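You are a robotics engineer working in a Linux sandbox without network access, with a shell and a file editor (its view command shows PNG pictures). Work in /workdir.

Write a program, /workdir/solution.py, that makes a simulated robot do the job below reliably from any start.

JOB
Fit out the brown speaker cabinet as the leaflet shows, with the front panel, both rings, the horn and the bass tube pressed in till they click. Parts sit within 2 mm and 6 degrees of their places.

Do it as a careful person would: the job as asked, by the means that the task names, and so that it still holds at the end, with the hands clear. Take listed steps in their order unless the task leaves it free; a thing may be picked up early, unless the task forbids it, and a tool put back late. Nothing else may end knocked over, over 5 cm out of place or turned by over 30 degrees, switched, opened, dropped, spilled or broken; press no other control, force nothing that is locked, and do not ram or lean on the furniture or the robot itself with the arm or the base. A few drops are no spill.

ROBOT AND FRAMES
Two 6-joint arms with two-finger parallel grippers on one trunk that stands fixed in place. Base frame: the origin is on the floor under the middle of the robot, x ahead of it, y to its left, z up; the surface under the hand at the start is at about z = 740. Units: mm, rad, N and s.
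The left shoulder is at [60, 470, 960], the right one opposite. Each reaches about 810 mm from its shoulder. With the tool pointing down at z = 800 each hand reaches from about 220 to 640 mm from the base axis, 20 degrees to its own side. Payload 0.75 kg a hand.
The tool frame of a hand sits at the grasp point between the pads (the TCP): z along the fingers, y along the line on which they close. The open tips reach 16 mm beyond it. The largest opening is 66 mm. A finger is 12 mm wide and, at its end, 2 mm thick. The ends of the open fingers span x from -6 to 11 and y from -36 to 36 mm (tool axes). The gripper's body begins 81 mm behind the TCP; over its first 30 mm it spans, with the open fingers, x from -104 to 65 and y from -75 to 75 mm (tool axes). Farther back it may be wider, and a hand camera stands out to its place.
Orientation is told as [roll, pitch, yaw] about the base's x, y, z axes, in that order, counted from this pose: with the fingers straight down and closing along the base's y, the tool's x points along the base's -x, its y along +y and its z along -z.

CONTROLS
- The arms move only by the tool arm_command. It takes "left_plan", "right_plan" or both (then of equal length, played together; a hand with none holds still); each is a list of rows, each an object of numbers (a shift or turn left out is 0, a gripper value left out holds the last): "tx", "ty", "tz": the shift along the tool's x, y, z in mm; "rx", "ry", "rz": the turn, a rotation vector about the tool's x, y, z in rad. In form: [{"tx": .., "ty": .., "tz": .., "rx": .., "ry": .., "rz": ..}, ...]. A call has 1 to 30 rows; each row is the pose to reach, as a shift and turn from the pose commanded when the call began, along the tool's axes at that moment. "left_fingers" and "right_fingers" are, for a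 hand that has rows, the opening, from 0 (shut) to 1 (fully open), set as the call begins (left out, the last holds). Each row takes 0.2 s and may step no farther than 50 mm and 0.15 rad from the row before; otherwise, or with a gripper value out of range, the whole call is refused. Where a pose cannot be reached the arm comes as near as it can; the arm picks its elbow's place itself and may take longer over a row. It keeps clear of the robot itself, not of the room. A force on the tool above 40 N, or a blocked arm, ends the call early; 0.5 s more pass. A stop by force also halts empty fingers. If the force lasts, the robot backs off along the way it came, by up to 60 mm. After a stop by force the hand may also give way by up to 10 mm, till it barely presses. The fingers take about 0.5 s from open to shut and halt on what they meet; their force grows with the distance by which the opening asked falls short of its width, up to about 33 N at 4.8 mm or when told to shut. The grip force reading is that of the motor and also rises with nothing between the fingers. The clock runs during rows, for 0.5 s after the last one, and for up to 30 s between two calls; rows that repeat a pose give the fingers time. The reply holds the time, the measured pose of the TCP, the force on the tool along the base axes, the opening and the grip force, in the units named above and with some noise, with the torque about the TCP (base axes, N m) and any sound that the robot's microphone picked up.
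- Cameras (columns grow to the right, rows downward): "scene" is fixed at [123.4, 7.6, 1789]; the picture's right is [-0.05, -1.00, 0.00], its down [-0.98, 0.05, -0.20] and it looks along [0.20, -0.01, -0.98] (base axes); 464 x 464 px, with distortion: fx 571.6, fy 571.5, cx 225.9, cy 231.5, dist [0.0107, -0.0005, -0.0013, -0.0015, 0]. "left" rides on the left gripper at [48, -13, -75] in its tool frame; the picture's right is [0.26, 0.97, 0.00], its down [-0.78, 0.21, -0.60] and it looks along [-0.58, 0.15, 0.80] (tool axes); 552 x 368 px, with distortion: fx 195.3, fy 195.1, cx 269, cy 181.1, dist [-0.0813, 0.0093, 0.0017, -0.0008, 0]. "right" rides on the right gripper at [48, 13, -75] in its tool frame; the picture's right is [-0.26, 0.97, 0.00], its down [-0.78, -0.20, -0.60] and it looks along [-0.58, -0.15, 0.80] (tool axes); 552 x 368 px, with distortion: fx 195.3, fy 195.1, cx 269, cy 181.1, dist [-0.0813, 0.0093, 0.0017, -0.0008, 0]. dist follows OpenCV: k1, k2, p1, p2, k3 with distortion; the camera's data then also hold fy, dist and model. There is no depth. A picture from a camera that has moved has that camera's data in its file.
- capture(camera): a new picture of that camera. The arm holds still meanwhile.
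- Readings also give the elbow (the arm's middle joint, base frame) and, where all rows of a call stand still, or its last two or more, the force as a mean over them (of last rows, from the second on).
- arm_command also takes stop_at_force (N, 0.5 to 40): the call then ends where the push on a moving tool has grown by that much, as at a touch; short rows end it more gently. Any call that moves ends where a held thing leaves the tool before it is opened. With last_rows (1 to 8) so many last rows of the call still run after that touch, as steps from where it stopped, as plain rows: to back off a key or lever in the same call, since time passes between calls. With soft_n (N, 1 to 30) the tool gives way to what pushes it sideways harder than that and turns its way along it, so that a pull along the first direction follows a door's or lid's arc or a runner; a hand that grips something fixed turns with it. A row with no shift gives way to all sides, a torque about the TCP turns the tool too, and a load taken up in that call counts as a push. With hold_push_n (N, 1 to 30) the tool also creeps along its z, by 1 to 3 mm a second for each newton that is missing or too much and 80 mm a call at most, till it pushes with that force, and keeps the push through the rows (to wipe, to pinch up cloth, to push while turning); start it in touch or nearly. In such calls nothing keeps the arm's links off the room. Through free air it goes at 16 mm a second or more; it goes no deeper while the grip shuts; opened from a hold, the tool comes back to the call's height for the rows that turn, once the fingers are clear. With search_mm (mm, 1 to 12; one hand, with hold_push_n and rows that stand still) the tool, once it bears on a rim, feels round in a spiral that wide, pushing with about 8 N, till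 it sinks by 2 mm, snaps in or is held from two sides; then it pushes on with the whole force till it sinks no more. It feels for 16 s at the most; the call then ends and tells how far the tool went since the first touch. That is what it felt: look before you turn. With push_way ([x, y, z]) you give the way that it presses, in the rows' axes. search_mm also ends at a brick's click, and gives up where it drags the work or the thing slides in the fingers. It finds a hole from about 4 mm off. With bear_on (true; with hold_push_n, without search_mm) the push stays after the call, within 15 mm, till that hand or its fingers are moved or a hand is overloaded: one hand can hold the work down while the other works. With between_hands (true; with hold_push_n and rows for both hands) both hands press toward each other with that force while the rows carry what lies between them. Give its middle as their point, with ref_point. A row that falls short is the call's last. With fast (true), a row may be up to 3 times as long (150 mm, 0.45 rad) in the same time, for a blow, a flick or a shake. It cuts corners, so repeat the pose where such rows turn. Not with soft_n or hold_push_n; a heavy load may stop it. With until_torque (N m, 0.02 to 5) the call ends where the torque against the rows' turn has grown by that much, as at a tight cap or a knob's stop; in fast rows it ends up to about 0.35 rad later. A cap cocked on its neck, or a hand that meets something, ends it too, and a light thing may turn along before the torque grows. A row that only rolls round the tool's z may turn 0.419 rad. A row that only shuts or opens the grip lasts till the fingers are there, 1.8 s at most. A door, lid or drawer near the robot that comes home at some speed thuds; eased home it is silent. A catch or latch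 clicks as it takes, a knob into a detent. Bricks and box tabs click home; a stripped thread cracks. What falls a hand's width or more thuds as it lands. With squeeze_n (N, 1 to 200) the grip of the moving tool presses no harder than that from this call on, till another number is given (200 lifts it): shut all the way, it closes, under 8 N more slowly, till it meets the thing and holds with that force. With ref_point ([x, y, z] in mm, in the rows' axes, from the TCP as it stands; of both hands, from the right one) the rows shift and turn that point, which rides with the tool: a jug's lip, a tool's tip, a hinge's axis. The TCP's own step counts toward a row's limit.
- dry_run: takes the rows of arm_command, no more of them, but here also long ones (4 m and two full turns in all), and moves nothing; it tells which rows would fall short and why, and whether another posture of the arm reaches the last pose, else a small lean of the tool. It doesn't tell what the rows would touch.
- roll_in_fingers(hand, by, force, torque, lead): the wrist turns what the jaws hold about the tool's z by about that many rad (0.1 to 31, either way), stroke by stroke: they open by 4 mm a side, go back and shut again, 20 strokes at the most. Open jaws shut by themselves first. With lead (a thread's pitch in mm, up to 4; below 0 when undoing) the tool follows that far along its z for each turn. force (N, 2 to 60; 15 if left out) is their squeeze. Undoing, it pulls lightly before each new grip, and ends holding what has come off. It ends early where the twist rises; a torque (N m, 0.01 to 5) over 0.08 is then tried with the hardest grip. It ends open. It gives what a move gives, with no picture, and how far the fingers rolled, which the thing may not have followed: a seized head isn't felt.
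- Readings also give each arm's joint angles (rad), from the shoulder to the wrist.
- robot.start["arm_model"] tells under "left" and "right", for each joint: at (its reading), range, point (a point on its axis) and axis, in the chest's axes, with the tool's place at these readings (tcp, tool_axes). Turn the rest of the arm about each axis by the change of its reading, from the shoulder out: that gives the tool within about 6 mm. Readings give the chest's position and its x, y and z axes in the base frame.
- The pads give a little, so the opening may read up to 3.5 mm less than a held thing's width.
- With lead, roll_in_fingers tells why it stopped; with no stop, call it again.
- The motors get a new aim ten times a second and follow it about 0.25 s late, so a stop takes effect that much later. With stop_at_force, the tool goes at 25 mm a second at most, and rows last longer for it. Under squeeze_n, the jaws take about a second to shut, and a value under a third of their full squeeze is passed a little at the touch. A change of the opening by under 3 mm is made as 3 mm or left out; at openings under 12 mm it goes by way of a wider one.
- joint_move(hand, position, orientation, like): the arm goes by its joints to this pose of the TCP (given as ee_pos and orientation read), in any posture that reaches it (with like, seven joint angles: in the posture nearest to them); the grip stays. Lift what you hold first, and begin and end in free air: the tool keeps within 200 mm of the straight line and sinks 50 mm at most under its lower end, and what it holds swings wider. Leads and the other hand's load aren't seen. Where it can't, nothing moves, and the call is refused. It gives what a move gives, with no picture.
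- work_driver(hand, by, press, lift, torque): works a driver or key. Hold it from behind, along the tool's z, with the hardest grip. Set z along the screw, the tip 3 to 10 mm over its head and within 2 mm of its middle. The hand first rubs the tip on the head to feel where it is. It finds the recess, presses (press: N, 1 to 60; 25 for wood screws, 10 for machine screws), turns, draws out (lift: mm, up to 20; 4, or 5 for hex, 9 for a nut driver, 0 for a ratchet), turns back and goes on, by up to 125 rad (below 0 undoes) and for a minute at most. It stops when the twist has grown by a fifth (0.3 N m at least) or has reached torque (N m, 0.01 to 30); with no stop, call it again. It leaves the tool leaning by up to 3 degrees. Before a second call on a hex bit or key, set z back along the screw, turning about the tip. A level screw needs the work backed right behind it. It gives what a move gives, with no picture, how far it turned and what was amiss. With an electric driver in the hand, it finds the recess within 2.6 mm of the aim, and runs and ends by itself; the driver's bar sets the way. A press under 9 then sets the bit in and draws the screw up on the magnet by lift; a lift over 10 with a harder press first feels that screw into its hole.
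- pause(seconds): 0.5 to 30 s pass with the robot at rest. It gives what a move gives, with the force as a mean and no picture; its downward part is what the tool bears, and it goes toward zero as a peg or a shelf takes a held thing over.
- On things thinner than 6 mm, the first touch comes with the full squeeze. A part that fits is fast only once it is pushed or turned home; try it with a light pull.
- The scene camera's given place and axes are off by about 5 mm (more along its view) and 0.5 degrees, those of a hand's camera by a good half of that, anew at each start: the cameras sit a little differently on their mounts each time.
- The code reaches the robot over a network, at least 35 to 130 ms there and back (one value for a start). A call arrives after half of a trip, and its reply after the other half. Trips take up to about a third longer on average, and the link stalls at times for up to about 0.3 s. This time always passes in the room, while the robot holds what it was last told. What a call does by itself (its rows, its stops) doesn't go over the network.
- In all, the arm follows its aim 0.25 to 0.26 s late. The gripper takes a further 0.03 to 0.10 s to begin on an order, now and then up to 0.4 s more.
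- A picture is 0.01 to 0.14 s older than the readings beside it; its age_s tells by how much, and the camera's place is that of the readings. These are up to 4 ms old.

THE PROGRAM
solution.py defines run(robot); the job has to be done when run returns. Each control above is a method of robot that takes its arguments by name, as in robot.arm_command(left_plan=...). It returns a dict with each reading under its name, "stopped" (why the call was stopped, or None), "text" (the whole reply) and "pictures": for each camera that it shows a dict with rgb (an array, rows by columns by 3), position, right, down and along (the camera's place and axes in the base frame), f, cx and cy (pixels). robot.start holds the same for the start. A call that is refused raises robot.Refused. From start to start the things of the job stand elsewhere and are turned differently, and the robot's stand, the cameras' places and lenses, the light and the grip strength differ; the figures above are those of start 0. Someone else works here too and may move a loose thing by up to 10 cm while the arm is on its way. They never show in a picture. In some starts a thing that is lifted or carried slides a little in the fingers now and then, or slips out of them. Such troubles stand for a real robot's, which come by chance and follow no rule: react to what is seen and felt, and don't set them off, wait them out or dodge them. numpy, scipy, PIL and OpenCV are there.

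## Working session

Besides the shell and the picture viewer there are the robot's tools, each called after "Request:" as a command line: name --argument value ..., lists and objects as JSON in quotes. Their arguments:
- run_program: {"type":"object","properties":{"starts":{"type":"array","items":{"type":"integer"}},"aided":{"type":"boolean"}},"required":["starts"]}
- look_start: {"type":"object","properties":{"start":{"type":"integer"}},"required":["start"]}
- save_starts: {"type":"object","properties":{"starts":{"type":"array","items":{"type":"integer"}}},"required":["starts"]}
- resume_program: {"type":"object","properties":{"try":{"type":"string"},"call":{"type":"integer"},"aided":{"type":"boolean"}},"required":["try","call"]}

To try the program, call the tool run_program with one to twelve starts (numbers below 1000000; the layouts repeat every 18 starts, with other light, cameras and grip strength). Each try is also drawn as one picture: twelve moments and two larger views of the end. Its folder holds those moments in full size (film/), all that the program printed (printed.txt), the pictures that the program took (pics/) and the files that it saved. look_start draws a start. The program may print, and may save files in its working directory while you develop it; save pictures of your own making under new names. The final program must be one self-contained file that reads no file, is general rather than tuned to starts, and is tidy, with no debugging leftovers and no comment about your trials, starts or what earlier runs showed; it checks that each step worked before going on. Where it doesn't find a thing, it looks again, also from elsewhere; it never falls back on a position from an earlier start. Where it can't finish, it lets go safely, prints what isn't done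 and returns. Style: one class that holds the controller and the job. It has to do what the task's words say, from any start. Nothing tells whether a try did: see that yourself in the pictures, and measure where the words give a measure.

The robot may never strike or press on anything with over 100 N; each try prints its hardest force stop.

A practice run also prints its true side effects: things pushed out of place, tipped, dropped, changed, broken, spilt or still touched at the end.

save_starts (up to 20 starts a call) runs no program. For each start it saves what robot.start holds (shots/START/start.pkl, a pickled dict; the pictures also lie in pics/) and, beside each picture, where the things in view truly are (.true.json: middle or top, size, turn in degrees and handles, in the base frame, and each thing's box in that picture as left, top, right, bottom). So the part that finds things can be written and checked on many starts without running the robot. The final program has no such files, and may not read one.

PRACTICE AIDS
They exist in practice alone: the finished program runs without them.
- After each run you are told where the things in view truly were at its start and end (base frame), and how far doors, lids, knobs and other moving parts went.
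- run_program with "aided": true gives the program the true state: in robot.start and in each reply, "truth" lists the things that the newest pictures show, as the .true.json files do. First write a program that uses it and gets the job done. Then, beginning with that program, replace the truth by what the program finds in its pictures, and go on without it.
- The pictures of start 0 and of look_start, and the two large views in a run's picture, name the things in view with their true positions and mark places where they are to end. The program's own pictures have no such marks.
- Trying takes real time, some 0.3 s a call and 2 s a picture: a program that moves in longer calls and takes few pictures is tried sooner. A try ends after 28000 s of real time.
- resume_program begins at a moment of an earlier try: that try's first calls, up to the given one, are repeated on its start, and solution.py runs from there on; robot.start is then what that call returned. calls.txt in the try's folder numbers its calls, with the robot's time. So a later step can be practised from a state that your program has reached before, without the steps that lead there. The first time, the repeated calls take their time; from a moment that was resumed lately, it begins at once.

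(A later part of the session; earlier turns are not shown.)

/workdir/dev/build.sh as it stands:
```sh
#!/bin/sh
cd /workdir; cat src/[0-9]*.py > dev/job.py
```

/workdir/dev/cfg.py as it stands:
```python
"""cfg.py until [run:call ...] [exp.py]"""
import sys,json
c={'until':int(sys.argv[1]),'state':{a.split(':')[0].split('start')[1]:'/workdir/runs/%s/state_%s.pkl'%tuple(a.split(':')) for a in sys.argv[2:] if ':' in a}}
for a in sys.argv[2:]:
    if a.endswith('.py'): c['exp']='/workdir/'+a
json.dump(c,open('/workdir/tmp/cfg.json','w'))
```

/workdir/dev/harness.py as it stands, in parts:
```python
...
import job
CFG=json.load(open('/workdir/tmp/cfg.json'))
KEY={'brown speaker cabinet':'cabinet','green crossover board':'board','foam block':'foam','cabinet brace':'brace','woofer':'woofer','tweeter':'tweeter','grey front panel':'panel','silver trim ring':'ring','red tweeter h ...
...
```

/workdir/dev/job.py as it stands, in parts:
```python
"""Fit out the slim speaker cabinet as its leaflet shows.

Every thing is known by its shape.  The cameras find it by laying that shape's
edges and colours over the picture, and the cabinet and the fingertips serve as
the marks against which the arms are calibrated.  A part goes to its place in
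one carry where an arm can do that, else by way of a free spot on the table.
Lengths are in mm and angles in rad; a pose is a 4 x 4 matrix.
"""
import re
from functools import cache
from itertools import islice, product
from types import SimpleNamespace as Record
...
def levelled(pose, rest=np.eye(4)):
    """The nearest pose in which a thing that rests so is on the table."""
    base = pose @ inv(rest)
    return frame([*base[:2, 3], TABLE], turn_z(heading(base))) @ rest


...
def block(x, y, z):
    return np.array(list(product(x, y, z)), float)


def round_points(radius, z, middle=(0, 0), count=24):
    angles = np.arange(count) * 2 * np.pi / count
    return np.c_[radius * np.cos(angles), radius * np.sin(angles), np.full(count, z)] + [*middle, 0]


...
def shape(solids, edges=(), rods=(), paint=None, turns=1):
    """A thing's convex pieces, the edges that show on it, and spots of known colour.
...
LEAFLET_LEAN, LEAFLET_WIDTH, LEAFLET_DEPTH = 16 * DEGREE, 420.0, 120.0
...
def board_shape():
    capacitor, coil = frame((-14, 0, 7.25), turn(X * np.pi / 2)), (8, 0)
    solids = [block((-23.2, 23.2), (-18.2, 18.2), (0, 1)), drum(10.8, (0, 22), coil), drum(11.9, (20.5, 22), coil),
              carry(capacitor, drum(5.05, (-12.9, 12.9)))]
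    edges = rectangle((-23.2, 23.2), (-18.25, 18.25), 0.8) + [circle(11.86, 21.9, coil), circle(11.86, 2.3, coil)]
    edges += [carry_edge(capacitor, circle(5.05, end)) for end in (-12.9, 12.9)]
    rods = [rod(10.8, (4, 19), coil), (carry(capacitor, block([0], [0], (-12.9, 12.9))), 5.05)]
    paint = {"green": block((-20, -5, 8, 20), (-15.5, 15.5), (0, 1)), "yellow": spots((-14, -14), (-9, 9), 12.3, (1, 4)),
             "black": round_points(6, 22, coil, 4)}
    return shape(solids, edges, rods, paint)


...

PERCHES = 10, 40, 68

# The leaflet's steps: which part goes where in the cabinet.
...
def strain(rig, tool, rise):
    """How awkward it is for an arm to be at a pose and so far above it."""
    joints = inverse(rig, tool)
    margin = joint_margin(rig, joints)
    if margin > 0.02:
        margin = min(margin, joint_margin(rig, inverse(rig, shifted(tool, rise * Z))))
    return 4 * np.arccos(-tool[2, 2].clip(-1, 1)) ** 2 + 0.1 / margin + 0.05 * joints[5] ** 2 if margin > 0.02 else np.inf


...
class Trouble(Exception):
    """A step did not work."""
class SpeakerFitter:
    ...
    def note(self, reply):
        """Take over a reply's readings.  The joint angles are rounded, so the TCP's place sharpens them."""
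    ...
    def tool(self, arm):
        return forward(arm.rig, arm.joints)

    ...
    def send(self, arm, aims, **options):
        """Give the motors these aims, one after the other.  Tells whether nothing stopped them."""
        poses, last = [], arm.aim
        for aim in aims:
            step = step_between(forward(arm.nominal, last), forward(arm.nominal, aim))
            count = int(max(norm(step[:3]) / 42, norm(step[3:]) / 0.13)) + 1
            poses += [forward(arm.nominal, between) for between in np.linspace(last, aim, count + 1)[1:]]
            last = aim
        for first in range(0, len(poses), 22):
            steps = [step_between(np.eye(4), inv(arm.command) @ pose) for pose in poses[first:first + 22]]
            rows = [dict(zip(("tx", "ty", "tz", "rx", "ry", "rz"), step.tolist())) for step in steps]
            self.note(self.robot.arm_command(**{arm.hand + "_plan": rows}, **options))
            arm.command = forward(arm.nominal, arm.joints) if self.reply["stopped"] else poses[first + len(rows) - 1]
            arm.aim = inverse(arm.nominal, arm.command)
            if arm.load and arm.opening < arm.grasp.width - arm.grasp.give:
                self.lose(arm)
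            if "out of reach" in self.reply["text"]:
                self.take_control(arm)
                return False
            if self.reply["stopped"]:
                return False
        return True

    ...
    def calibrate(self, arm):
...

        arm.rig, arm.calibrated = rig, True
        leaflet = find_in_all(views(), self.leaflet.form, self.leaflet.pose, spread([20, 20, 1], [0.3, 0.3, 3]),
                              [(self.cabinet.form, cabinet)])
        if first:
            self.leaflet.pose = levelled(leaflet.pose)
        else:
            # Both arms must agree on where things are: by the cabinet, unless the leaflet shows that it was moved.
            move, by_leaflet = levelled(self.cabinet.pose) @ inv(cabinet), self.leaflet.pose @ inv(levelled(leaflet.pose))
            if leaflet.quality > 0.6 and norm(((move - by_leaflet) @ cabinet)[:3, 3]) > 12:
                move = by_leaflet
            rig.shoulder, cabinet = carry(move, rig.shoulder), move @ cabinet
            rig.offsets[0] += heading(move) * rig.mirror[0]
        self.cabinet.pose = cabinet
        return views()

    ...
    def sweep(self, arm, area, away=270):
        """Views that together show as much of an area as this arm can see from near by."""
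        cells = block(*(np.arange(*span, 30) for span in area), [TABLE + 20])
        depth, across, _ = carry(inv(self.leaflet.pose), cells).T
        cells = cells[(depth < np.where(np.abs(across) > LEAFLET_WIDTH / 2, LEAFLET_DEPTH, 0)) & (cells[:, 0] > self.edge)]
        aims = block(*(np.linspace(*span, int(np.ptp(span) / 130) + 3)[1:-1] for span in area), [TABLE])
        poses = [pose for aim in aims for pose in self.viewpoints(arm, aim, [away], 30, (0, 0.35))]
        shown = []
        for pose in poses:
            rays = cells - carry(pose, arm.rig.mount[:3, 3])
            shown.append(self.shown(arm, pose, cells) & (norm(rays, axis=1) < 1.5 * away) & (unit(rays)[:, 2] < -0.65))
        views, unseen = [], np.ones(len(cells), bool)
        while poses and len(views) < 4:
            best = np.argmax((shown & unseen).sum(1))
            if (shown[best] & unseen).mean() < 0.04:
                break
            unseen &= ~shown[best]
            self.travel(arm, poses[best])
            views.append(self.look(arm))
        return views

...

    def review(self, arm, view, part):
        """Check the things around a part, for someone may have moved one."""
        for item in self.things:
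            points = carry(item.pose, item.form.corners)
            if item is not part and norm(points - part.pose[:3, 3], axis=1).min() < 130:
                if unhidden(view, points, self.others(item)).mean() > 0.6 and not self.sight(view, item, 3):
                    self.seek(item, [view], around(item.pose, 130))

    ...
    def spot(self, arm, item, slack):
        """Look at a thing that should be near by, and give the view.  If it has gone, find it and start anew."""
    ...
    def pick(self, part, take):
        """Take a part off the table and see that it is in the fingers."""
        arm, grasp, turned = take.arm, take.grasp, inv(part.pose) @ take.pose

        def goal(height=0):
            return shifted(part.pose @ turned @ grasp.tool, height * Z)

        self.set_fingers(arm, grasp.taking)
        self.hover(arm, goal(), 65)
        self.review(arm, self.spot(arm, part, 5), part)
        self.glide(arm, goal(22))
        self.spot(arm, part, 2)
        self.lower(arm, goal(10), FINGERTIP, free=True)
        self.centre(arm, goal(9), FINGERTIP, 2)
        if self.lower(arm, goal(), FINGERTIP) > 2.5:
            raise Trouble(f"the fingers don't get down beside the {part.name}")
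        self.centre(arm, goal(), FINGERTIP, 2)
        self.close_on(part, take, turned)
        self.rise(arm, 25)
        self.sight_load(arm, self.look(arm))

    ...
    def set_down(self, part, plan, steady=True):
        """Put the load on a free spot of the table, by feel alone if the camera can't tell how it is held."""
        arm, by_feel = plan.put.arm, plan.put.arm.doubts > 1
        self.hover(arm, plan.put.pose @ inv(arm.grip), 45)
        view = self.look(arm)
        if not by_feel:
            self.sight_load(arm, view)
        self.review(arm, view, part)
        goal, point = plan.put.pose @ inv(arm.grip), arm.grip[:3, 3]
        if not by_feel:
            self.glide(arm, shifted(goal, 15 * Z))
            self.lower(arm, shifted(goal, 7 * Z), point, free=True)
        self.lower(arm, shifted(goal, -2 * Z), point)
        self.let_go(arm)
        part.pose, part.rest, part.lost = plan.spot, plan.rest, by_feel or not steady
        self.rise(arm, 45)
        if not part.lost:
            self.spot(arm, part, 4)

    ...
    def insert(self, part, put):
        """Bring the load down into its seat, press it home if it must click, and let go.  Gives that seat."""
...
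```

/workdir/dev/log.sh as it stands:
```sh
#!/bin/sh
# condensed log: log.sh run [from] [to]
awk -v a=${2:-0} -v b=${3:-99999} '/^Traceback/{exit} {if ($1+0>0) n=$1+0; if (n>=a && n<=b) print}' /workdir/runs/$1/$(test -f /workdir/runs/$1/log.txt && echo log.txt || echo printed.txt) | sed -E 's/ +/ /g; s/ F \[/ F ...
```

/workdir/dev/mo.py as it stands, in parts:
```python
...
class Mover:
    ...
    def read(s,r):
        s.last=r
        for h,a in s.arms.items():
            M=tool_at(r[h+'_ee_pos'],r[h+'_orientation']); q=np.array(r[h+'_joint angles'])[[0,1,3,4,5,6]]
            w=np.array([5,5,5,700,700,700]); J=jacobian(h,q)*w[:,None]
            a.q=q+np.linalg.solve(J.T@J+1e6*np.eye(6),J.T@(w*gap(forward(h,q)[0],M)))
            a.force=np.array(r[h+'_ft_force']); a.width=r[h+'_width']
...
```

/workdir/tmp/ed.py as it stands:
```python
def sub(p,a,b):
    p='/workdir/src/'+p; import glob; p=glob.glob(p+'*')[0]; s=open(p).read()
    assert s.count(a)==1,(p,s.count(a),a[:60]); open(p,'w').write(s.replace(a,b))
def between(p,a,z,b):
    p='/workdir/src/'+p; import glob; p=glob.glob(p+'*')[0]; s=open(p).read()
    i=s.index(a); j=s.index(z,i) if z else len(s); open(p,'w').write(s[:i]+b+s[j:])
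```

```bash
cd /workdir; sh dev/log.sh 057_start152
```

```text
577 STATE 7 woofer
577 STATE again
587 seek woofer 3 False
587 perched woofer 3 [343.9 -2.5 782.1 157] T[354 -1 766] y118 t158 z[740, 793]
587 plan woofer 44.8 right w52 tilt 69 drop 0 relay [365 37.9] (4s)
590 sight woofer q0.79 n101 [0.6 1 -0.4][-0.1 0.8 0] T[354 -1 766] y118 t158 z[740, 793]
600 lower left -3.2 calls 3 miss [1.5 1.6 3.2][0.3 -0.5 -0.1] F[-2.3 -3.3 0.9]
603 shut w50.8 30.0
605 load SLID q39/59/59/59/32/42/29/29 [-1.1 0.5 1.1][0.5 0.8 0.2] w50.8 T[356 2 789] y118 t158 z[763, 816]
609 load q75/76 [0 0 0.1][0 0.4 0] w50.8 T[372 51 974] y177 t73 z[940, 1007]
620 shut w50.8 30.0
620 reach q84/85 [0.3 0.1 1.4][0 0 -0.1] [-0.1 0.6 1.9][0.2 0.3 -1] miss [-1.3 -0.5 -0.4][0.2 0 -0.1] F[-1.7 1.5 0.1] T[373 50 975] y177 t73 z[942, 1009]
625 load q87/87 [0.1 0 0.4][0.1 0 0] w50.8 T[373 49 976] y177 t73 z[942, 1009]
625 plan woofer 11.3 left w52 tilt 6 drop 0 relay [335.5 52] (3s)
628 load q90/91 [0 0 0.4][0.2 -0.1 0] w50.8 T[337 52 799] y99 t1 z[784, 815]
637 lower left 3.7 calls 5 miss [-0.9 1 -3.7][0.5 0.3 -0.2] F[-1.1 3.9 9]
640 sight woofer q0.96 n158 [1.3 -1.4 1.3][0 0.1 0] T[342 51 756] y99 t0 z[740, 771]
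640 STATE again
640 plan woofer 5.9 right w52 tilt 6 drop 8 seat (2s)
646 sight ring FAIL q0.25 n151 [0 0 0][0 0 0] T[351 -1 745] y-8 t0 z[740, 750]
646 seek ring 1 [347 -0.8 16.6]
657 lower left -0.5 calls 2 miss [0.9 1.8 0.5][0.7 0.1 0.2] F[-3.8 -7.3 1.6]
659 shut w50.4 29.3
661 load SLID q82/88 [-1.8 0.5 0.3][-0.4 -0.5 0] w50.4 T[342 51 782] y99 t0 z[766, 798]
663 load q87/87 [0 0 0][0 0.1 0] w50.4 T[502 -153 863] y71 t1 z[847, 880]
672 sight cabinet q0.83 n150 [-0.9 -0.7 0.3][-0.2 0 0.1] T[438 -157 771] y-88 t0 z[740, 802]
672 load q85/85 [0 0 0][0 0 0] w50.4 T[503 -155 820] y71 t0 z[805, 836]
678 sight cabinet q0.83 n145 [1.6 1.4 0.1][0.2 -0.1 0] T[438 -157 771] y-88 t0 z[740, 802]
678 load q86/90 [0 0 0][0.1 0.1 0] w50.4 T[500 -157 820] y71 t0 z[804, 836]
680 lined up 16 [-0.3 -0.8 0.6][-0.5 0.3 0] F[0.2 1.8 1.7]
681 lower left -2.2 calls 1 miss [1.4 0.7 2.2][-0.2 -0.2 -0.4] F[-2.8 -2.2 0.8]
684 sight cabinet q0.77 n206 [-2 -1.1 -1.8][-0.1 -0.2 0] T[438 -157 771] y-88 t0 z[740, 802]
684 seated q77/90/90 [0.4 -0.5 -0.1][-0.3 0.3 0] T[502 -155 804] y72 t0 z[788, 819]
684 STATE end
686 pictures 120 MB 184
```

```bash
cd /workdir; awk 'length>120 {print FILENAME":"FNR": "length}' src/*.py; python3 - <<'E'
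import ast,re,collections
s=open('/workdir/dev/job.py').read(); t=ast.parse(s)
names=[n.name for n in ast.walk(t) if isinstance(n,(ast.FunctionDef,ast.ClassDef))]+[x.id for n in t.body if isinstance(n,ast.Assign) for tg in n.targets for x in ast.walk(tg) if isinstance(x,ast.Name)]
w=collections.Counter(re.findall(r'\w+',s)); print('unused',[n for n in names if w[n]<2])
print('dups',[n for n,c in collections.Counter(names).items() if c>1])
# locals shadowing module names
top=set(n.name for n in t.body if isinstance(n,ast.FunctionDef))
for f in ast.walk(t):
    if isinstance(f,ast.FunctionDef):
        st={x.id for x in ast.walk(f) if isinstance(x,ast.Name) and isinstance(x.ctx,ast.Store)}|{a.arg for a in f.args.args}
        ld={x.id for x in ast.walk(f) if isinstance(x,ast.Name) and isinstance(x.ctx,ast.Load)}
        if st&top: print('shadow',f.name,st&top)
        if st-ld-{'_','self'}: print('unused local',f.name,st-ld-{'_','self'})
E
python3 -c "import pyflakes" 2>&1; wc dev/job.py
```

```text
src/20_things.py:86: 121
src/25_grasps.py:93: 122
src/50_sight.py:78: 122
src/50_sight.py:92: 123
unused ['run', '__init__']
dups ['goal', 'FORMS']
shadow features {'spots'}
shadow colour_match {'spots'}
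shadow find {'spots'}
shadow likely_places {'spots'}
unused local review {'arm'}
shadow free_spots {'spots'}
shadow plan_carry {'spots'}
Traceback (most recent call last):
  File "<string>", line 1, in <module>
    import pyflakes
ModuleNotFoundError: No module named 'pyflakes'
  2010  12876 104158 dev/job.py
```

```bash
cd /workdir; sed -i -E 's/\bspots\(/dots(/g; s/def dots\(x, y, z, count\):/def dots(x, y, z, count):/' src/*.py; grep -n "free_dots\|def dots" src/*.py; sed -i 's/free_dots/free_spots/g' src/*.py; cat > tmp/e5.py <<'E'
import sys; sys.path.insert(0,'/workdir/tmp')
from ed import *
between('10','"""Fit out','import re','''"""Fit out the slim speaker cabinet as its leaflet shows.

Every thing is known by its shape.  The hand cameras find it by laying that shape's
edges and colours over the picture, and the cabinet and the fingertips serve as the
marks against which the arms are calibrated.  A part goes to its place in one carry
where an arm can do that, else by way of a free spot on the table.  One that falls is
searched for, and turned upright between the hands if it has tumbled.

Lengths are in mm and angles in rad; a pose is a 4 x 4 matrix.
"""
''')
sub('20','''    paint = {"green": block((-20, -5, 8, 20), (-15.5, 15.5), (0, 1)), "yellow": dots((-14, -14), (-9, 9), 12.3, (1, 4)),
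             "black": round_points(6, 22, coil, 4)}''','''    paint = {"green": block((-20, -5, 8, 20), (-15.5, 15.5), (0, 1)),
             "yellow": dots((-14, -14), (-9, 9), 12.3, (1, 4)), "black": round_points(6, 22, coil, 4)}''')
sub('25','''    return 4 * np.arccos(-tool[2, 2].clip(-1, 1)) ** 2 + 0.1 / margin + 0.05 * joints[5] ** 2 if margin > 0.02 else np.inf
''','''    if margin <= 0.02:
        return np.inf
    return 4 * np.arccos(-tool[2, 2].clip(-1, 1)) ** 2 + 0.1 / margin + 0.05 * joints[5] ** 2
''')
sub('50','''            move, by_leaflet = levelled(self.cabinet.pose) @ inv(cabinet), self.leaflet.pose @ inv(levelled(leaflet.pose))
''','''            move = levelled(self.cabinet.pose) @ inv(cabinet)
            by_leaflet = self.leaflet.pose @ inv(levelled(leaflet.pose))
''')
sub('50','''        cells = cells[(depth < np.where(np.abs(across) > LEAFLET_WIDTH / 2, LEAFLET_DEPTH, 0)) & (cells[:, 0] > self.edge)]
''','''        back = np.where(np.abs(across) > LEAFLET_WIDTH / 2, LEAFLET_DEPTH, 0)
        cells = cells[(depth < back) & (cells[:, 0] > self.edge)]
''')
sub('50','def review(self, arm, view, part):','def review(self, view, part):')
sub('70','self.review(arm, self.spot(arm, part, 5), part)','self.review(self.spot(arm, part, 5), part)')
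sub('70','self.review(arm, view, part)','self.review(view, part)')
sub('20','''PERCHES = 10, 40, 68
''','''
# The heights over the table at which a part is searched for that may have fallen onto something.
PERCHES = 10, 40, 68
''')
sub('40','''            self.note(self.robot.arm_command(**{arm.hand + "_plan": rows}, **options))
''','''            try:
                self.note(self.robot.arm_command(**{arm.hand + "_plan": rows}, **options))
            except self.robot.Refused as refusal:
                raise Trouble(f"a move of the {arm.hand} arm was refused ({refusal})") from refusal
''')
E
python3 tmp/e5.py; sh dev/build.sh; grep -n "spots(" dev/*.py | grep -v "job.py\|fallback" | cut -c1-100; grep -n -B4 -A3 "^PERCHES" src/20*; awk 'length>120 {print FILENAME":"FNR": "length}' src/*.py; cd dev; python3 -c "import harness"; cat check.py
```

```text
src/10_geometry.py:246:def dots(x, y, z, count):
dev/t_cal.py:25:                    p=spots((66,77),(-19,19),8.4,(4,12))*[1-2*k,1,1]; p=p[in_sight(v
160-}
161-
162-
163-# The heights over the table at which a part is searched for that may have fallen onto something.
164:PERCHES = 10, 40, 68
165-
166-# The leaflet's steps: which part goes where in the cabinet.
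167-STEPS = (("brace", SLOTS[0], 8.1), ("brace", SLOTS[1], 8.1), ("foam", 71.6, 8.1), ("board", -15.3, 18),
"""check.py RUN... : true offsets of the parts from their seats, from the last truth that shows each"""
from dbg import *
import sys,re
from harness import KEY
for run in sys.argv[1:]:
    fs=sorted(glob.glob(f'/workdir/runs/{run}/v*.pkl'),key=lambda f:int(re.findall(r'v(\d+)',f)[-1])); last={}; way=None
    for f in fs:
        d=pickle.load(open(f,'rb')); T=d['truth']
        if not T: continue
        T=T['things'] if isinstance(T,dict) else T
        cab=[t for t in T if KEY.get(t['name'])=='cabinet']
        if not cab: continue
        C=frame([*cab[0]['centre'][:2],740],turn_z((cab[0]['yaw']+90)*DEGREE))
        for k,(name,u,z) in enumerate(STEPS):
            if d['seated']<k: continue
            c=[(carry(inv(C),np.array(t['centre'],float))-[u,0,z+(FORMS[name].high[2]+FORMS[name].low[2])/2],t) for t in T if KEY.get(t['name'])==name]
            c=[x for x in c if norm(x[0])<12]
            if c:
                o,t=min(c,key=lambda x:norm(x[0])); yaw=(t['yaw']-cab[0]['yaw']+90)%180-90 if FORMS[name].turns else 0
                last[k]=f"{name[:2]}({o[0]:.0f},{o[1]:.0f},{o[2]:.0f}"+(f" y{yaw:.0f}" if abs(yaw)>1 else '')+(f" t{t['tilt']}" if t['tilt']>1 else '')+')'
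    print(run,' '.join(last.get(k,'--').replace('-0','0').replace('(0,0,0)','') for k in range(12)))
```

```bash
cd /workdir; python3 dev/cfg.py 12; cat solution.py
```

```text
import sys; sys.path.insert(0,'/workdir/dev')
from harness import run
```

Request:
run_program --starts '[162,163,164,165,167,169,170,171,173,175,176,177]' --aided true

```text
start 162: the program ran to its end; ended at 841 s after 641 calls; force stops 0; side effects: none; picture: runs/058_start162/film.png
truly, at the start (base frame, mm): brown speaker cabinet middle [386.0, 8.0, 771.0], turned -84.0 degrees; green crossover board middle [288.0, 217.0, 751.0], turned -8.0 degrees; foam block middle [556.0, 309.0, 758.0], turned 2.0 degrees; cabinet brace middle [467.0, 205.0, 768.0], turned -94.0 degrees; cabinet brace middle [515.0, 202.0, 768.0], turned -94.0 degrees; woofer middle [290.0, -226.0, 756.0], turned -108.0 degrees; woofer middle [402.0, -222.0, 756.0], turned 99.0 degrees; tweeter middle [311.0, -343.0, 752.0], turned -127.0 degrees; grey front panel middle [386.0, -129.0, 748.0], turned -94.0 degrees; silver trim ring middle [305.0, 117.0, 745.0], turned -148.0 degrees; silver trim ring middle [397.0, 106.0, 745.0], turned -86.0 degrees; red tweeter horn middle [471.0, 109.0, 747.0], turned -95.0 degrees; black bass tube middle [380.0, 209.0, 754.0], turned 141.0 degrees; speaker leaflet middle [620.0, 26.0, 887.0], turned -93.0 degrees; brace stand middle [491.0, 204.0, 748.0], turned -94.0 degrees; black heat sink middle [375.0, 395.0, 758.0], turned -82.0 degrees
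truly, at the end (base frame, mm): brown speaker cabinet middle [388.0, 5.0, 771.0], turned -84.0 degrees; woofer middle [452.0, 12.0, 804.0], turned -26.0 degrees; woofer middle [351.0, 1.0, 804.0], turned 117.0 degrees; tweeter middle [402.0, 7.0, 812.0], turned -20.0 degrees; grey front panel middle [388.0, 5.0, 804.0], turned -84.0 degrees; silver trim ring middle [351.0, 1.0, 817.0], turned -109.0 degrees; silver trim ring middle [453.0, 12.0, 817.0], turned -41.0 degrees; red tweeter horn middle [402.0, 7.0, 819.0], turned -70.0 degrees; black bass tube middle [303.0, -4.0, 798.0], turned -76.0 degrees; blue capacitor middle [305.0, 565.0, 756.0], turned -55.0 degrees; blue capacitor middle [305.0, 510.0, 756.0], turned -140.0 degrees; black keypad middle [418.0, -545.0, 783.0], turned -90.0 degrees; radio module middle [375.0, 540.0, 748.0], turned -96.0 degrees; red front cover middle [445.0, -545.0, 780.0], turned -90.0 degrees; red fuse middle [310.0, 445.0, 756.0], turned -90.0 degrees; small phone screen middle [467.0, -545.0, 782.0], turned -90.0 degrees
0 retries, 0 drops
 641   841s pictures 100 real 1203 cpu 117 MB 422

start 163: the program ran to its end; ended at 1197 s after 809 calls; force stops 0; side effects: none; picture: runs/058_start163/film.png
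truly, at the start (base frame, mm): brown speaker cabinet middle [404.0, -158.0, 771.0], turned -94.0 degrees; green crossover board middle [326.0, 110.0, 751.0], turned -36.0 degrees; foam block middle [403.0, 51.0, 758.0], turned -66.0 degrees; cabinet brace middle [461.0, 40.0, 768.0], turned -90.0 degrees; cabinet brace middle [509.0, 40.0, 768.0], turned -90.0 degrees; woofer middle [320.0, -409.0, 756.0], turned 57.0 degrees; woofer middle [414.0, -375.0, 756.0], turned 90.0 degrees; tweeter middle [582.0, -308.0, 752.0], turned -97.0 degrees; grey front panel middle [390.0, -273.0, 748.0], turned -87.0 degrees; silver trim ring middle [329.0, -50.0, 745.0], turned -95.0 degrees; silver trim ring middle [414.0, -40.0, 745.0], turned -84.0 degrees; red tweeter horn middle [497.0, -71.0, 747.0], turned -87.0 degrees; black bass tube middle [488.0, 127.0, 754.0], turned 176.0 degrees; brace stand middle [485.0, 40.0, 748.0], turned -90.0 degrees; speaker leaflet middle [604.0, -49.0, 887.0], turned -90.0 degrees; black heat sink middle [375.0, 245.0, 758.0], turned -82.0 degrees
truly, at the end (base frame, mm): brown speaker cabinet middle [407.0, -156.0, 771.0], turned -93.0 degrees; woofer middle [472.0, -160.0, 804.0], turned 82.0 degrees; woofer middle [370.0, -154.0, 804.0], turned 109.0 degrees; tweeter middle [420.0, -156.0, 812.0], turned 13.0 degrees; grey front panel middle [407.0, -156.0, 804.0], turned -93.0 degrees; silver trim ring middle [370.0, -154.0, 817.0], turned -134.0 degrees; silver trim ring middle [471.0, -160.0, 817.0], turned -94.0 degrees; red tweeter horn middle [421.0, -157.0, 819.0], turned 134.0 degrees; black bass tube middle [321.0, -151.0, 798.0], turned 52.0 degrees; black keypad middle [418.0, -695.0, 783.0], turned -90.0 degrees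; mixer chassis middle [375.0, 580.0, 764.0], turned -90.0 degrees; red front cover middle [445.0, -695.0, 780.0], turned -90.0 degrees; corroded phone board middle [456.0, -590.0, 755.0], turned -90.0 degrees; blue capacitor middle [305.0, 415.0, 756.0], turned -55.0 degrees; blue board rest middle [455.0, -590.0, 746.0], turned -90.0 degrees; small phone screen middle [467.0, -695.0, 782.0], turned -90.0 degrees
3 retries, 0 drops
 809  1196s pictures 127 real 1597 cpu 149 MB 434

start 164: the program ran to its end; ended at 944 s after 695 calls; force stops 0; side effects: none; picture: runs/058_start164/film.png
truly, at the start (base frame, mm): brown speaker cabinet middle [401.0, -48.0, 771.0], turned -91.0 degrees; green crossover board middle [348.0, 176.0, 751.0], turned -110.0 degrees; foam block middle [361.0, 248.0, 758.0], turned 1.0 degrees; cabinet brace middle [459.0, 137.0, 768.0], turned -101.0 degrees; cabinet brace middle [506.0, 128.0, 768.0], turned -101.0 degrees; woofer middle [281.0, -343.0, 756.0], turned -43.0 degrees; woofer middle [500.0, -309.0, 756.0], turned 167.0 degrees; tweeter middle [333.0, -252.0, 752.0], turned -8.0 degrees; grey front panel middle [416.0, -151.0, 748.0], turned -82.0 degrees; silver trim ring middle [299.0, 86.0, 745.0], turned -78.0 degrees; silver trim ring middle [391.0, 53.0, 745.0], turned -92.0 degrees; red tweeter horn middle [465.0, 41.0, 747.0], turned 95.0 degrees; black bass tube middle [464.0, 276.0, 754.0], turned -49.0 degrees; black heat sink middle [375.0, 345.0, 758.0], turned -82.0 degrees; brace stand middle [483.0, 132.0, 748.0], turned -101.0 degrees; red fuse middle [310.0, 395.0, 756.0], turned -90.0 degrees
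truly, at the end (base frame, mm): brown speaker cabinet middle [401.0, -49.0, 771.0], turned -91.0 degrees; woofer middle [466.0, -50.0, 804.0], turned 77.0 degrees; woofer middle [364.0, -49.0, 804.0], turned -139.0 degrees; tweeter middle [415.0, -50.0, 812.0], turned 4.0 degrees; grey front panel middle [401.0, -49.0, 804.0], turned -91.0 degrees; silver trim ring middle [364.0, -49.0, 817.0], turned -104.0 degrees; silver trim ring middle [466.0, -50.0, 817.0], turned 174.0 degrees; red tweeter horn middle [415.0, -49.0, 819.0], turned 111.0 degrees; black bass tube middle [315.0, -48.0, 798.0], turned -62.0 degrees; blue capacitor middle [305.0, 515.0, 756.0], turned -55.0 degrees; black keypad middle [418.0, -595.0, 783.0], turned -90.0 degrees; red front cover middle [445.0, -595.0, 780.0], turned -90.0 degrees; blue capacitor middle [305.0, 460.0, 756.0], turned -140.0 degrees; radio module middle [375.0, 490.0, 748.0], turned -96.0 degrees; small phone screen middle [467.0, -595.0, 782.0], turned -90.0 degrees; phone holder middle [445.0, -595.0, 762.0], turned -90.0 degrees
0 retries, 0 drops
 695   944s pictures 109 real 1286 cpu 115 MB 423

start 165: the program ran to its end; ended at 1060 s after 748 calls; force stops 0; side effects: none; picture: runs/058_start165/film.png
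truly, at the start (base frame, mm): brown speaker cabinet middle [427.0, -9.0, 771.0], turned -91.0 degrees; green crossover board middle [363.0, 205.0, 751.0], turned -172.0 degrees; foam block middle [299.0, 267.0, 758.0], turned -96.0 degrees; cabinet brace middle [485.0, 229.0, 768.0], turned -82.0 degrees; cabinet brace middle [532.0, 236.0, 768.0], turned -82.0 degrees; woofer middle [380.0, -250.0, 756.0], turned 68.0 degrees; woofer middle [495.0, -265.0, 756.0], turned 95.0 degrees; tweeter middle [289.0, -254.0, 752.0], turned -166.0 degrees; grey front panel middle [395.0, -135.0, 748.0], turned -78.0 degrees; silver trim ring middle [295.0, 81.0, 745.0], turned -98.0 degrees; silver trim ring middle [390.0, 122.0, 745.0], turned -101.0 degrees; red tweeter horn middle [468.0, 134.0, 747.0], turned -111.0 degrees; black bass tube middle [294.0, 178.0, 754.0], turned 102.0 degrees; speaker leaflet middle [631.0, 30.0, 887.0], turned -90.0 degrees; black heat sink middle [375.0, 395.0, 758.0], turned -82.0 degrees; brace stand middle [508.0, 232.0, 748.0], turned -82.0 degrees
truly, at the end (base frame, mm): brown speaker cabinet middle [426.0, -10.0, 771.0], turned -91.0 degrees; woofer middle [389.0, -9.0, 804.0], turned 82.0 degrees; woofer middle [491.0, -11.0, 804.0], turned 177.0 degrees; tweeter middle [440.0, -10.0, 812.0], turned -79.0 degrees; grey front panel middle [426.0, -10.0, 804.0], turned -91.0 degrees; silver trim ring middle [491.0, -11.0, 817.0], turned -172.0 degrees; silver trim ring middle [389.0, -9.0, 817.0], turned -86.0 degrees; red tweeter horn middle [440.0, -10.0, 819.0], turned -100.0 degrees; black bass tube middle [340.0, -8.0, 798.0], turned 96.0 degrees; black keypad middle [418.0, -545.0, 783.0], turned -90.0 degrees; radio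 module middle [375.0, 540.0, 748.0], turned -96.0 degrees; red front cover middle [445.0, -545.0, 780.0], turned -90.0 degrees; red fuse middle [310.0, 445.0, 756.0], turned -90.0 degrees; small phone screen middle [467.0, -545.0, 782.0], turned -90.0 degrees; fuse stand middle [310.0, 445.0, 746.0], turned -90.0 degrees; phone holder middle [445.0, -545.0, 762.0], turned -90.0 degrees
1 retries, 0 drops
 748  1060s pictures 115 real 1472 cpu 135 MB 360

start 167: the program ran to its end; ended at 1267 s after 895 calls; force stops 0; side effects: none; picture: runs/058_start167/film.png
truly, at the start (base frame, mm): brown speaker cabinet middle [520.0, -61.0, 771.0], turned -95.0 degrees; green crossover board middle [431.0, 137.0, 751.0], turned -65.0 degrees; foam block middle [496.0, 159.0, 758.0], turned 84.0 degrees; cabinet brace middle [559.0, 180.0, 768.0], turned -84.0 degrees; cabinet brace middle [607.0, 185.0, 768.0], turned -84.0 degrees; woofer middle [482.0, -297.0, 756.0], turned 69.0 degrees; woofer middle [583.0, -282.0, 756.0], turned 60.0 degrees; tweeter middle [403.0, -277.0, 752.0], turned 99.0 degrees; grey front panel middle [535.0, -192.0, 748.0], turned -92.0 degrees; silver trim ring middle [402.0, 49.0, 745.0], turned -15.0 degrees; silver trim ring middle [487.0, 64.0, 745.0], turned -91.0 degrees; red tweeter horn middle [572.0, 45.0, 747.0], turned 48.0 degrees; black bass tube middle [395.0, 274.0, 754.0], turned -135.0 degrees; black heat sink middle [475.0, 345.0, 758.0], turned -82.0 degrees; speaker leaflet middle [732.0, -7.0, 887.0], turned -90.0 degrees; red fuse middle [410.0, 395.0, 756.0], turned -90.0 degrees
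truly, at the end (base frame, mm): brown speaker cabinet middle [524.0, -64.0, 771.0], turned -93.0 degrees; woofer middle [487.0, -61.0, 804.0], turned 96.0 degrees; woofer middle [589.0, -68.0, 804.0], turned 36.0 degrees; tweeter middle [538.0, -64.0, 812.0], turned -172.0 degrees; grey front panel middle [524.0, -64.0, 804.0], turned -93.0 degrees; silver trim ring middle [487.0, -62.0, 817.0], turned 6.0 degrees; silver trim ring middle [589.0, -68.0, 817.0], turned -97.0 degrees; red tweeter horn middle [538.0, -65.0, 819.0], turned 65.0 degrees; black bass tube middle [438.0, -59.0, 798.0], turned 50.0 degrees; blue capacitor middle [405.0, 460.0, 756.0], turned -140.0 degrees; black keypad middle [518.0, -595.0, 783.0], turned -90.0 degrees; radio module middle [475.0, 490.0, 748.0], turned -96.0 degrees; red fuse middle [410.0, 395.0, 756.0], turned -90.0 degrees; red front cover middle [545.0, -595.0, 780.0], turned -90.0 degrees; fuse stand middle [410.0, 395.0, 746.0], turned -90.0 degrees; phone holder middle [545.0, -595.0, 762.0], turned -90.0 degrees
1 retries, 0 drops
 895  1267s pictures 137 real 1673 cpu 154 MB 440

start 169: the program ran to its end; ended at 1066 s after 792 calls; force stops 0; side effects: none; picture: runs/058_start169/film.png
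truly, at the start (base frame, mm): brown speaker cabinet middle [457.0, -40.0, 771.0], turned -86.0 degrees; green crossover board middle [378.0, 126.0, 751.0], turned -79.0 degrees; foam block middle [546.0, 219.0, 758.0], turned 128.0 degrees; cabinet brace middle [523.0, 137.0, 768.0], turned -90.0 degrees; cabinet brace middle [571.0, 137.0, 768.0], turned -90.0 degrees; woofer middle [323.0, -230.0, 756.0], turned -3.0 degrees; tweeter middle [652.0, -247.0, 752.0], turned -9.0 degrees; grey front panel middle [425.0, -142.0, 748.0], turned -95.0 degrees; silver trim ring middle [365.0, 55.0, 745.0], turned -90.0 degrees; silver trim ring middle [456.0, 74.0, 745.0], turned -77.0 degrees; red tweeter horn middle [555.0, 63.0, 747.0], turned -62.0 degrees; black bass tube middle [444.0, 189.0, 754.0], turned -171.0 degrees; brace stand middle [547.0, 137.0, 748.0], turned -90.0 degrees; black heat sink middle [425.0, 345.0, 758.0], turned -82.0 degrees; speaker leaflet middle [673.0, 33.0, 887.0], turned -87.0 degrees; red fuse middle [360.0, 395.0, 756.0], turned -90.0 degrees
truly, at the end (base frame, mm): brown speaker cabinet middle [458.0, -42.0, 771.0], turned -85.0 degrees; woofer middle [523.0, -36.0, 804.0], turned 76.0 degrees; woofer middle [422.0, -45.0, 804.0], turned -31.0 degrees; tweeter middle [472.0, -40.0, 812.0], turned 84.0 degrees; grey front panel middle [458.0, -42.0, 804.0], turned -85.0 degrees; silver trim ring middle [421.0, -45.0, 817.0], turned -135.0 degrees; silver trim ring middle [523.0, -36.0, 817.0], turned -104.0 degrees; red tweeter horn middle [472.0, -40.0, 819.0], turned -56.0 degrees; black bass tube middle [372.0, -50.0, 798.0], turned 73.0 degrees; black keypad middle [468.0, -595.0, 783.0], turned -90.0 degrees; mixer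 chassis middle [425.0, 680.0, 764.0], turned -90.0 degrees; red front cover middle [495.0, -595.0, 780.0], turned -90.0 degrees; red fuse middle [360.0, 395.0, 756.0], turned -90.0 degrees; fuse stand middle [360.0, 395.0, 746.0], turned -90.0 degrees; small phone screen middle [517.0, -595.0, 782.0], turned -90.0 degrees; phone holder middle [495.0, -595.0, 762.0], turned -90.0 degrees
0 retries, 0 drops
 792  1066s pictures 117 real 1519 cpu 139 MB 420

start 170: the program ran to its end; ended at 1224 s after 924 calls; force stops 0; side effects: none; picture: runs/058_start170/film.png
truly, at the start (base frame, mm): brown speaker cabinet middle [438.0, -157.0, 771.0], turned -88.0 degrees; green crossover board middle [378.0, 59.0, 751.0], turned 134.0 degrees; foam block middle [356.0, 225.0, 758.0], turned -150.0 degrees; cabinet brace middle [517.0, 56.0, 768.0], turned -85.0 degrees; cabinet brace middle [565.0, 60.0, 768.0], turned -85.0 degrees; woofer middle [360.0, -433.0, 756.0], turned -17.0 degrees; woofer middle [619.0, -388.0, 756.0], turned -176.0 degrees; tweeter middle [533.0, -328.0, 752.0], turned -20.0 degrees; grey front panel middle [441.0, -249.0, 748.0], turned -89.0 degrees; silver trim ring middle [355.0, -23.0, 745.0], turned -22.0 degrees; silver trim ring middle [454.0, -42.0, 745.0], turned -76.0 degrees; red tweeter horn middle [545.0, -74.0, 747.0], turned -107.0 degrees; black bass tube middle [450.0, 98.0, 754.0], turned -137.0 degrees; black heat sink middle [425.0, 245.0, 758.0], turned -82.0 degrees; red fuse middle [360.0, 295.0, 756.0], turned -90.0 degrees; fuse stand middle [360.0, 295.0, 746.0], turned -90.0 degrees
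truly, at the end (base frame, mm): brown speaker cabinet middle [439.0, -156.0, 771.0], turned -88.0 degrees; woofer middle [401.0, -158.0, 804.0], turned 20.0 degrees; woofer middle [503.0, -154.0, 804.0], turned -123.0 degrees; tweeter middle [452.0, -156.0, 812.0], turned 50.0 degrees; grey front panel middle [439.0, -156.0, 804.0], turned -88.0 degrees; silver trim ring middle [402.0, -158.0, 817.0], turned -37.0 degrees; silver trim ring middle [504.0, -154.0, 817.0], turned -97.0 degrees; red tweeter horn middle [453.0, -156.0, 819.0], turned -7.0 degrees; black bass tube middle [353.0, -160.0, 798.0], turned 45.0 degrees; mixer chassis middle [425.0, 580.0, 764.0], turned -90.0 degrees; blue capacitor middle [355.0, 415.0, 756.0], turned -55.0 degrees; black keypad middle [468.0, -695.0, 783.0], turned -90.0 degrees; red front cover middle [495.0, -695.0, 780.0], turned -90.0 degrees; corroded phone board middle [506.0, -590.0, 755.0], turned -90.0 degrees; blue capacitor middle [355.0, 360.0, 756.0], turned -140.0 degrees; blue board rest middle [505.0, -590.0, 746.0], turned -90.0 degrees
4 retries, 0 drops
 924  1224s pictures 143 real 1692 cpu 154 MB 445

start 171: the program ran to its end; ended at 1110 s after 837 calls; force stops 0; side effects: none; picture: runs/058_start171/film.png
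truly, at the start (base frame, mm): brown speaker cabinet middle [471.0, -146.0, 771.0], turned -93.0 degrees; green crossover board middle [375.0, 32.0, 751.0], turned 144.0 degrees; foam block middle [423.0, 181.0, 758.0], turned -137.0 degrees; cabinet brace middle [522.0, 56.0, 768.0], turned -101.0 degrees; cabinet brace middle [569.0, 47.0, 768.0], turned -101.0 degrees; woofer middle [354.0, -347.0, 756.0], turned 136.0 degrees; woofer middle [496.0, -401.0, 756.0], turned 12.0 degrees; tweeter middle [450.0, -321.0, 752.0], turned -94.0 degrees; grey front panel middle [470.0, -257.0, 748.0], turned -90.0 degrees; silver trim ring middle [370.0, -46.0, 745.0], turned -87.0 degrees; silver trim ring middle [467.0, -32.0, 745.0], turned -87.0 degrees; red tweeter horn middle [539.0, -32.0, 747.0], turned -70.0 degrees; black bass tube middle [448.0, 57.0, 754.0], turned 123.0 degrees; black heat sink middle [425.0, 245.0, 758.0], turned -82.0 degrees; brace stand middle [545.0, 52.0, 748.0], turned -101.0 degrees; red fuse middle [360.0, 295.0, 756.0], turned -90.0 degrees
truly, at the end (base frame, mm): brown speaker cabinet middle [473.0, -144.0, 771.0], turned -94.0 degrees; woofer middle [538.0, -149.0, 804.0], turned 96.0 degrees; woofer middle [436.0, -141.0, 804.0], turned 42.0 degrees; tweeter middle [487.0, -145.0, 812.0], turned 2.0 degrees; grey front panel middle [473.0, -144.0, 804.0], turned -94.0 degrees; silver trim ring middle [436.0, -142.0, 817.0], turned -127.0 degrees; silver trim ring middle [538.0, -149.0, 817.0], turned -64.0 degrees; red tweeter horn middle [487.0, -145.0, 819.0], turned -82.0 degrees; black bass tube middle [387.0, -138.0, 798.0], turned 66.0 degrees; black keypad middle [468.0, -695.0, 783.0], turned -90.0 degrees;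 red front cover middle [495.0, -695.0, 780.0], turned -90.0 degrees; corroded phone board middle [506.0, -590.0, 755.0], turned -90.0 degrees; blue board rest middle [505.0, -590.0, 746.0], turned -90.0 degrees; small phone screen middle [517.0, -695.0, 782.0], turned -90.0 degrees; phone holder middle [495.0, -695.0, 762.0], turned -90.0 degrees; orange scrap tray middle [495.0, -500.0, 751.0], turned -90.0 degrees
5 retries, 0 drops
 837  1110s pictures 136 real 1540 cpu 149 MB 433

start 173: the program ran to its end; ended at 1019 s after 717 calls; force stops 0; side effects: none; picture: runs/058_start173/film.png
truly, at the start (base frame, mm): brown speaker cabinet middle [438.0, -214.0, 771.0], turned -92.0 degrees; green crossover board middle [360.0, 27.0, 751.0], turned 94.0 degrees; foam block middle [395.0, 125.0, 758.0], turned -8.0 degrees; cabinet brace middle [451.0, 40.0, 768.0], turned -81.0 degrees; cabinet brace middle [499.0, 48.0, 768.0], turned -81.0 degrees; woofer middle [363.0, -466.0, 756.0], turned 146.0 degrees; woofer middle [539.0, -433.0, 756.0], turned 66.0 degrees; tweeter middle [655.0, -427.0, 752.0], turned 79.0 degrees; grey front panel middle [497.0, -343.0, 748.0], turned -90.0 degrees; silver trim ring middle [343.0, -113.0, 745.0], turned -94.0 degrees; silver trim ring middle [440.0, -117.0, 745.0], turned 105.0 degrees; red tweeter horn middle [556.0, -126.0, 747.0], turned 59.0 degrees; black bass tube middle [539.0, 163.0, 754.0], turned -177.0 degrees; brace stand middle [475.0, 44.0, 748.0], turned -81.0 degrees; black heat sink middle [425.0, 195.0, 758.0], turned -82.0 degrees; red fuse middle [360.0, 245.0, 756.0], turned -90.0 degrees
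truly, at the end (base frame, mm): brown speaker cabinet middle [439.0, -213.0, 771.0], turned -92.0 degrees; woofer middle [402.0, -212.0, 804.0], turned -174.0 degrees; woofer middle [503.0, -215.0, 804.0], turned 3.0 degrees; tweeter middle [452.0, -214.0, 812.0], turned -47.0 degrees; grey front panel middle [439.0, -213.0, 804.0], turned -92.0 degrees; silver trim ring middle [402.0, -212.0, 817.0], turned -117.0 degrees; silver trim ring middle [504.0, -215.0, 817.0], turned -156.0 degrees; red tweeter horn middle [453.0, -213.0, 819.0], turned -158.0 degrees; black bass tube middle [353.0, -210.0, 798.0], turned 44.0 degrees; black keypad middle [468.0, -745.0, 783.0], turned -90.0 degrees; orange scrap tray middle [495.0, -550.0, 751.0], turned -90.0 degrees; corroded phone board middle [506.0, -640.0, 755.0], turned -90.0 degrees; blue board rest middle [505.0, -640.0, 746.0], turned -90.0 degrees; red front cover middle [495.0, -745.0, 780.0], turned -90.0 degrees; small phone screen middle [517.0, -745.0, 782.0], turned -90.0 degrees; phone holder middle [495.0, -745.0, 762.0], turned -90.0 degrees
1 retries, 0 drops
 717  1019s pictures 113 real 1340 cpu 124 MB 415

start 175: the program ran to its end; ended at 1087 s after 760 calls; force stops 0; side effects: none; picture: runs/058_start175/film.png
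truly, at the start (base frame, mm): brown speaker cabinet middle [455.0, -50.0, 771.0], turned -90.0 degrees; green crossover board middle [550.0, 223.0, 751.0], turned 34.0 degrees; foam block middle [454.0, 216.0, 758.0], turned 111.0 degrees; cabinet brace middle [511.0, 140.0, 768.0], turned -90.0 degrees; cabinet brace middle [559.0, 140.0, 768.0], turned -90.0 degrees; woofer middle [300.0, -293.0, 756.0], turned 43.0 degrees; woofer middle [516.0, -256.0, 756.0], turned 55.0 degrees; tweeter middle [388.0, -237.0, 752.0], turned -112.0 degrees; grey front panel middle [436.0, -150.0, 748.0], turned -81.0 degrees; silver trim ring middle [368.0, 49.0, 745.0], turned -113.0 degrees; silver trim ring middle [458.0, 68.0, 745.0], turned -1.0 degrees; red tweeter horn middle [549.0, 39.0, 747.0], turned -95.0 degrees; black bass tube middle [360.0, 136.0, 754.0], turned -10.0 degrees; speaker leaflet middle [651.0, -91.0, 887.0], turned -90.0 degrees; brace stand middle [535.0, 140.0, 748.0], turned -90.0 degrees; black heat sink middle [425.0, 345.0, 758.0], turned -82.0 degrees
truly, at the end (base frame, mm): brown speaker cabinet middle [456.0, -50.0, 771.0], turned -90.0 degrees; woofer middle [419.0, -51.0, 804.0], turned 54.0 degrees; woofer middle [521.0, -50.0, 804.0], turned 109.0 degrees; tweeter middle [470.0, -50.0, 812.0], turned -138.0 degrees; grey front panel middle [456.0, -50.0, 804.0], turned -90.0 degrees; silver trim ring middle [419.0, -50.0, 817.0], turned -160.0 degrees; silver trim ring middle [521.0, -50.0, 817.0], turned 8.0 degrees; red tweeter horn middle [470.0, -50.0, 819.0], turned -85.0 degrees; black bass tube middle [370.0, -50.0, 798.0], turned 36.0 degrees; blue capacitor middle [355.0, 515.0, 756.0], turned -55.0 degrees; blue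 capacitor middle [355.0, 460.0, 756.0], turned -140.0 degrees; black keypad middle [468.0, -595.0, 783.0], turned -90.0 degrees; mixer chassis middle [425.0, 680.0, 764.0], turned -90.0 degrees; radio module middle [425.0, 490.0, 748.0], turned -96.0 degrees; red front cover middle [495.0, -595.0, 780.0], turned -90.0 degrees; red fuse middle [360.0, 395.0, 756.0], turned -90.0 degrees
2 retries, 0 drops
 760  1087s pictures 120 real 1446 cpu 148 MB 405

start 176: the program ran to its end; ended at 1029 s after 751 calls; force stops 0; side effects: none; picture: runs/058_start176/film.png
truly, at the start (base frame, mm): brown speaker cabinet middle [409.0, -88.0, 771.0], turned -93.0 degrees; green crossover board middle [287.0, 138.0, 751.0], turned 98.0 degrees; foam block middle [390.0, 232.0, 758.0], turned -94.0 degrees; cabinet brace middle [379.0, 131.0, 768.0], turned -109.0 degrees; cabinet brace middle [424.0, 115.0, 768.0], turned -109.0 degrees; woofer middle [305.0, -369.0, 756.0], turned 167.0 degrees; woofer middle [450.0, -343.0, 756.0], turned 180.0 degrees; tweeter middle [531.0, -300.0, 752.0], turned -58.0 degrees; grey front panel middle [408.0, -184.0, 748.0], turned -90.0 degrees; silver trim ring middle [289.0, 33.0, 745.0], turned -87.0 degrees; silver trim ring middle [384.0, 10.0, 745.0], turned -58.0 degrees; red tweeter horn middle [492.0, 2.0, 747.0], turned -77.0 degrees; black bass tube middle [529.0, 216.0, 754.0], turned 9.0 degrees; brace stand middle [401.0, 123.0, 748.0], turned -109.0 degrees; black heat sink middle [375.0, 295.0, 758.0], turned -82.0 degrees; red fuse middle [310.0, 345.0, 756.0], turned -90.0 degrees
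truly, at the end (base frame, mm): brown speaker cabinet middle [409.0, -88.0, 771.0], turned -92.0 degrees; woofer middle [474.0, -91.0, 804.0], turned -167.0 degrees; woofer middle [372.0, -87.0, 804.0], turned -148.0 degrees; tweeter middle [424.0, -90.0, 812.0], turned 159.0 degrees; grey front panel middle [409.0, -88.0, 804.0], turned -92.0 degrees; silver trim ring middle [372.0, -87.0, 817.0], turned -132.0 degrees; silver trim ring middle [474.0, -91.0, 817.0], turned -15.0 degrees; red tweeter horn middle [423.0, -89.0, 819.0], turned -68.0 degrees; black bass tube middle [324.0, -85.0, 798.0], turned -79.0 degrees; black keypad middle [418.0, -645.0, 783.0], turned -90.0 degrees; red front cover middle [445.0, -645.0, 780.0], turned -90.0 degrees; small phone screen middle [467.0, -645.0, 782.0], turned -90.0 degrees; phone holder middle [445.0, -645.0, 762.0], turned -90.0 degrees; corroded phone board middle [456.0, -540.0, 755.0], turned -90.0 degrees; blue board rest middle [455.0, -540.0, 746.0], turned -90.0 degrees; orange scrap tray middle [445.0, -450.0, 751.0], turned -90.0 degrees
2 retries, 0 drops
 751  1029s pictures 116 real 1409 cpu 135 MB 440

start 177: the program ran to its end; ended at 1126 s after 818 calls; force stops 0; side effects: none; picture: runs/058_start177/film.png
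truly, at the start (base frame, mm): brown speaker cabinet middle [392.0, -105.0, 771.0], turned -92.0 degrees; green crossover board middle [578.0, 171.0, 751.0], turned 89.0 degrees; foam block middle [295.0, 109.0, 758.0], turned 169.0 degrees; cabinet brace middle [389.0, 102.0, 768.0], turned -75.0 degrees; cabinet brace middle [435.0, 114.0, 768.0], turned -75.0 degrees; woofer middle [300.0, -380.0, 756.0], turned 51.0 degrees; woofer middle [409.0, -325.0, 756.0], turned 112.0 degrees; tweeter middle [568.0, -374.0, 752.0], turned 131.0 degrees; grey front panel middle [382.0, -219.0, 748.0], turned -81.0 degrees; silver trim ring middle [307.0, -8.0, 745.0], turned -107.0 degrees; silver trim ring middle [393.0, -10.0, 745.0], turned -78.0 degrees; red tweeter horn middle [465.0, 34.0, 747.0], turned -177.0 degrees; black bass tube middle [457.0, 185.0, 754.0], turned 70.0 degrees; brace stand middle [412.0, 108.0, 748.0], turned -75.0 degrees; black heat sink middle [375.0, 295.0, 758.0], turned -82.0 degrees; speaker leaflet middle [616.0, -99.0, 887.0], turned -86.0 degrees
truly, at the end (base frame, mm): brown speaker cabinet middle [391.0, -103.0, 771.0], turned -92.0 degrees; woofer middle [456.0, -105.0, 804.0], turned 74.0 degrees; woofer middle [354.0, -102.0, 804.0], turned 137.0 degrees; tweeter middle [406.0, -104.0, 812.0], turned 173.0 degrees; grey front panel middle [391.0, -103.0, 804.0], turned -92.0 degrees; silver trim ring middle [354.0, -102.0, 817.0], turned -158.0 degrees; silver trim ring middle [456.0, -106.0, 817.0], turned -12.0 degrees; red tweeter horn middle [405.0, -104.0, 819.0], turned 159.0 degrees; black bass tube middle [305.0, -101.0, 798.0], turned -76.0 degrees; black keypad middle [418.0, -645.0, 783.0], turned -90.0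 degrees; blue capacitor middle [305.0, 465.0, 756.0], turned -55.0 degrees; mixer chassis middle [375.0, 630.0, 764.0], turned -90.0 degrees; red front cover middle [445.0, -645.0, 780.0], turned -90.0 degrees; small phone screen middle [467.0, -645.0, 782.0], turned -90.0 degrees; blue capacitor middle [305.0, 410.0, 756.0], turned -140.0 degrees; phone holder middle [445.0, -645.0, 762.0], turned -90.0 degrees
1 retries, 0 drops
 818  1126s pictures 128 real 1497 cpu 148 MB 433
```

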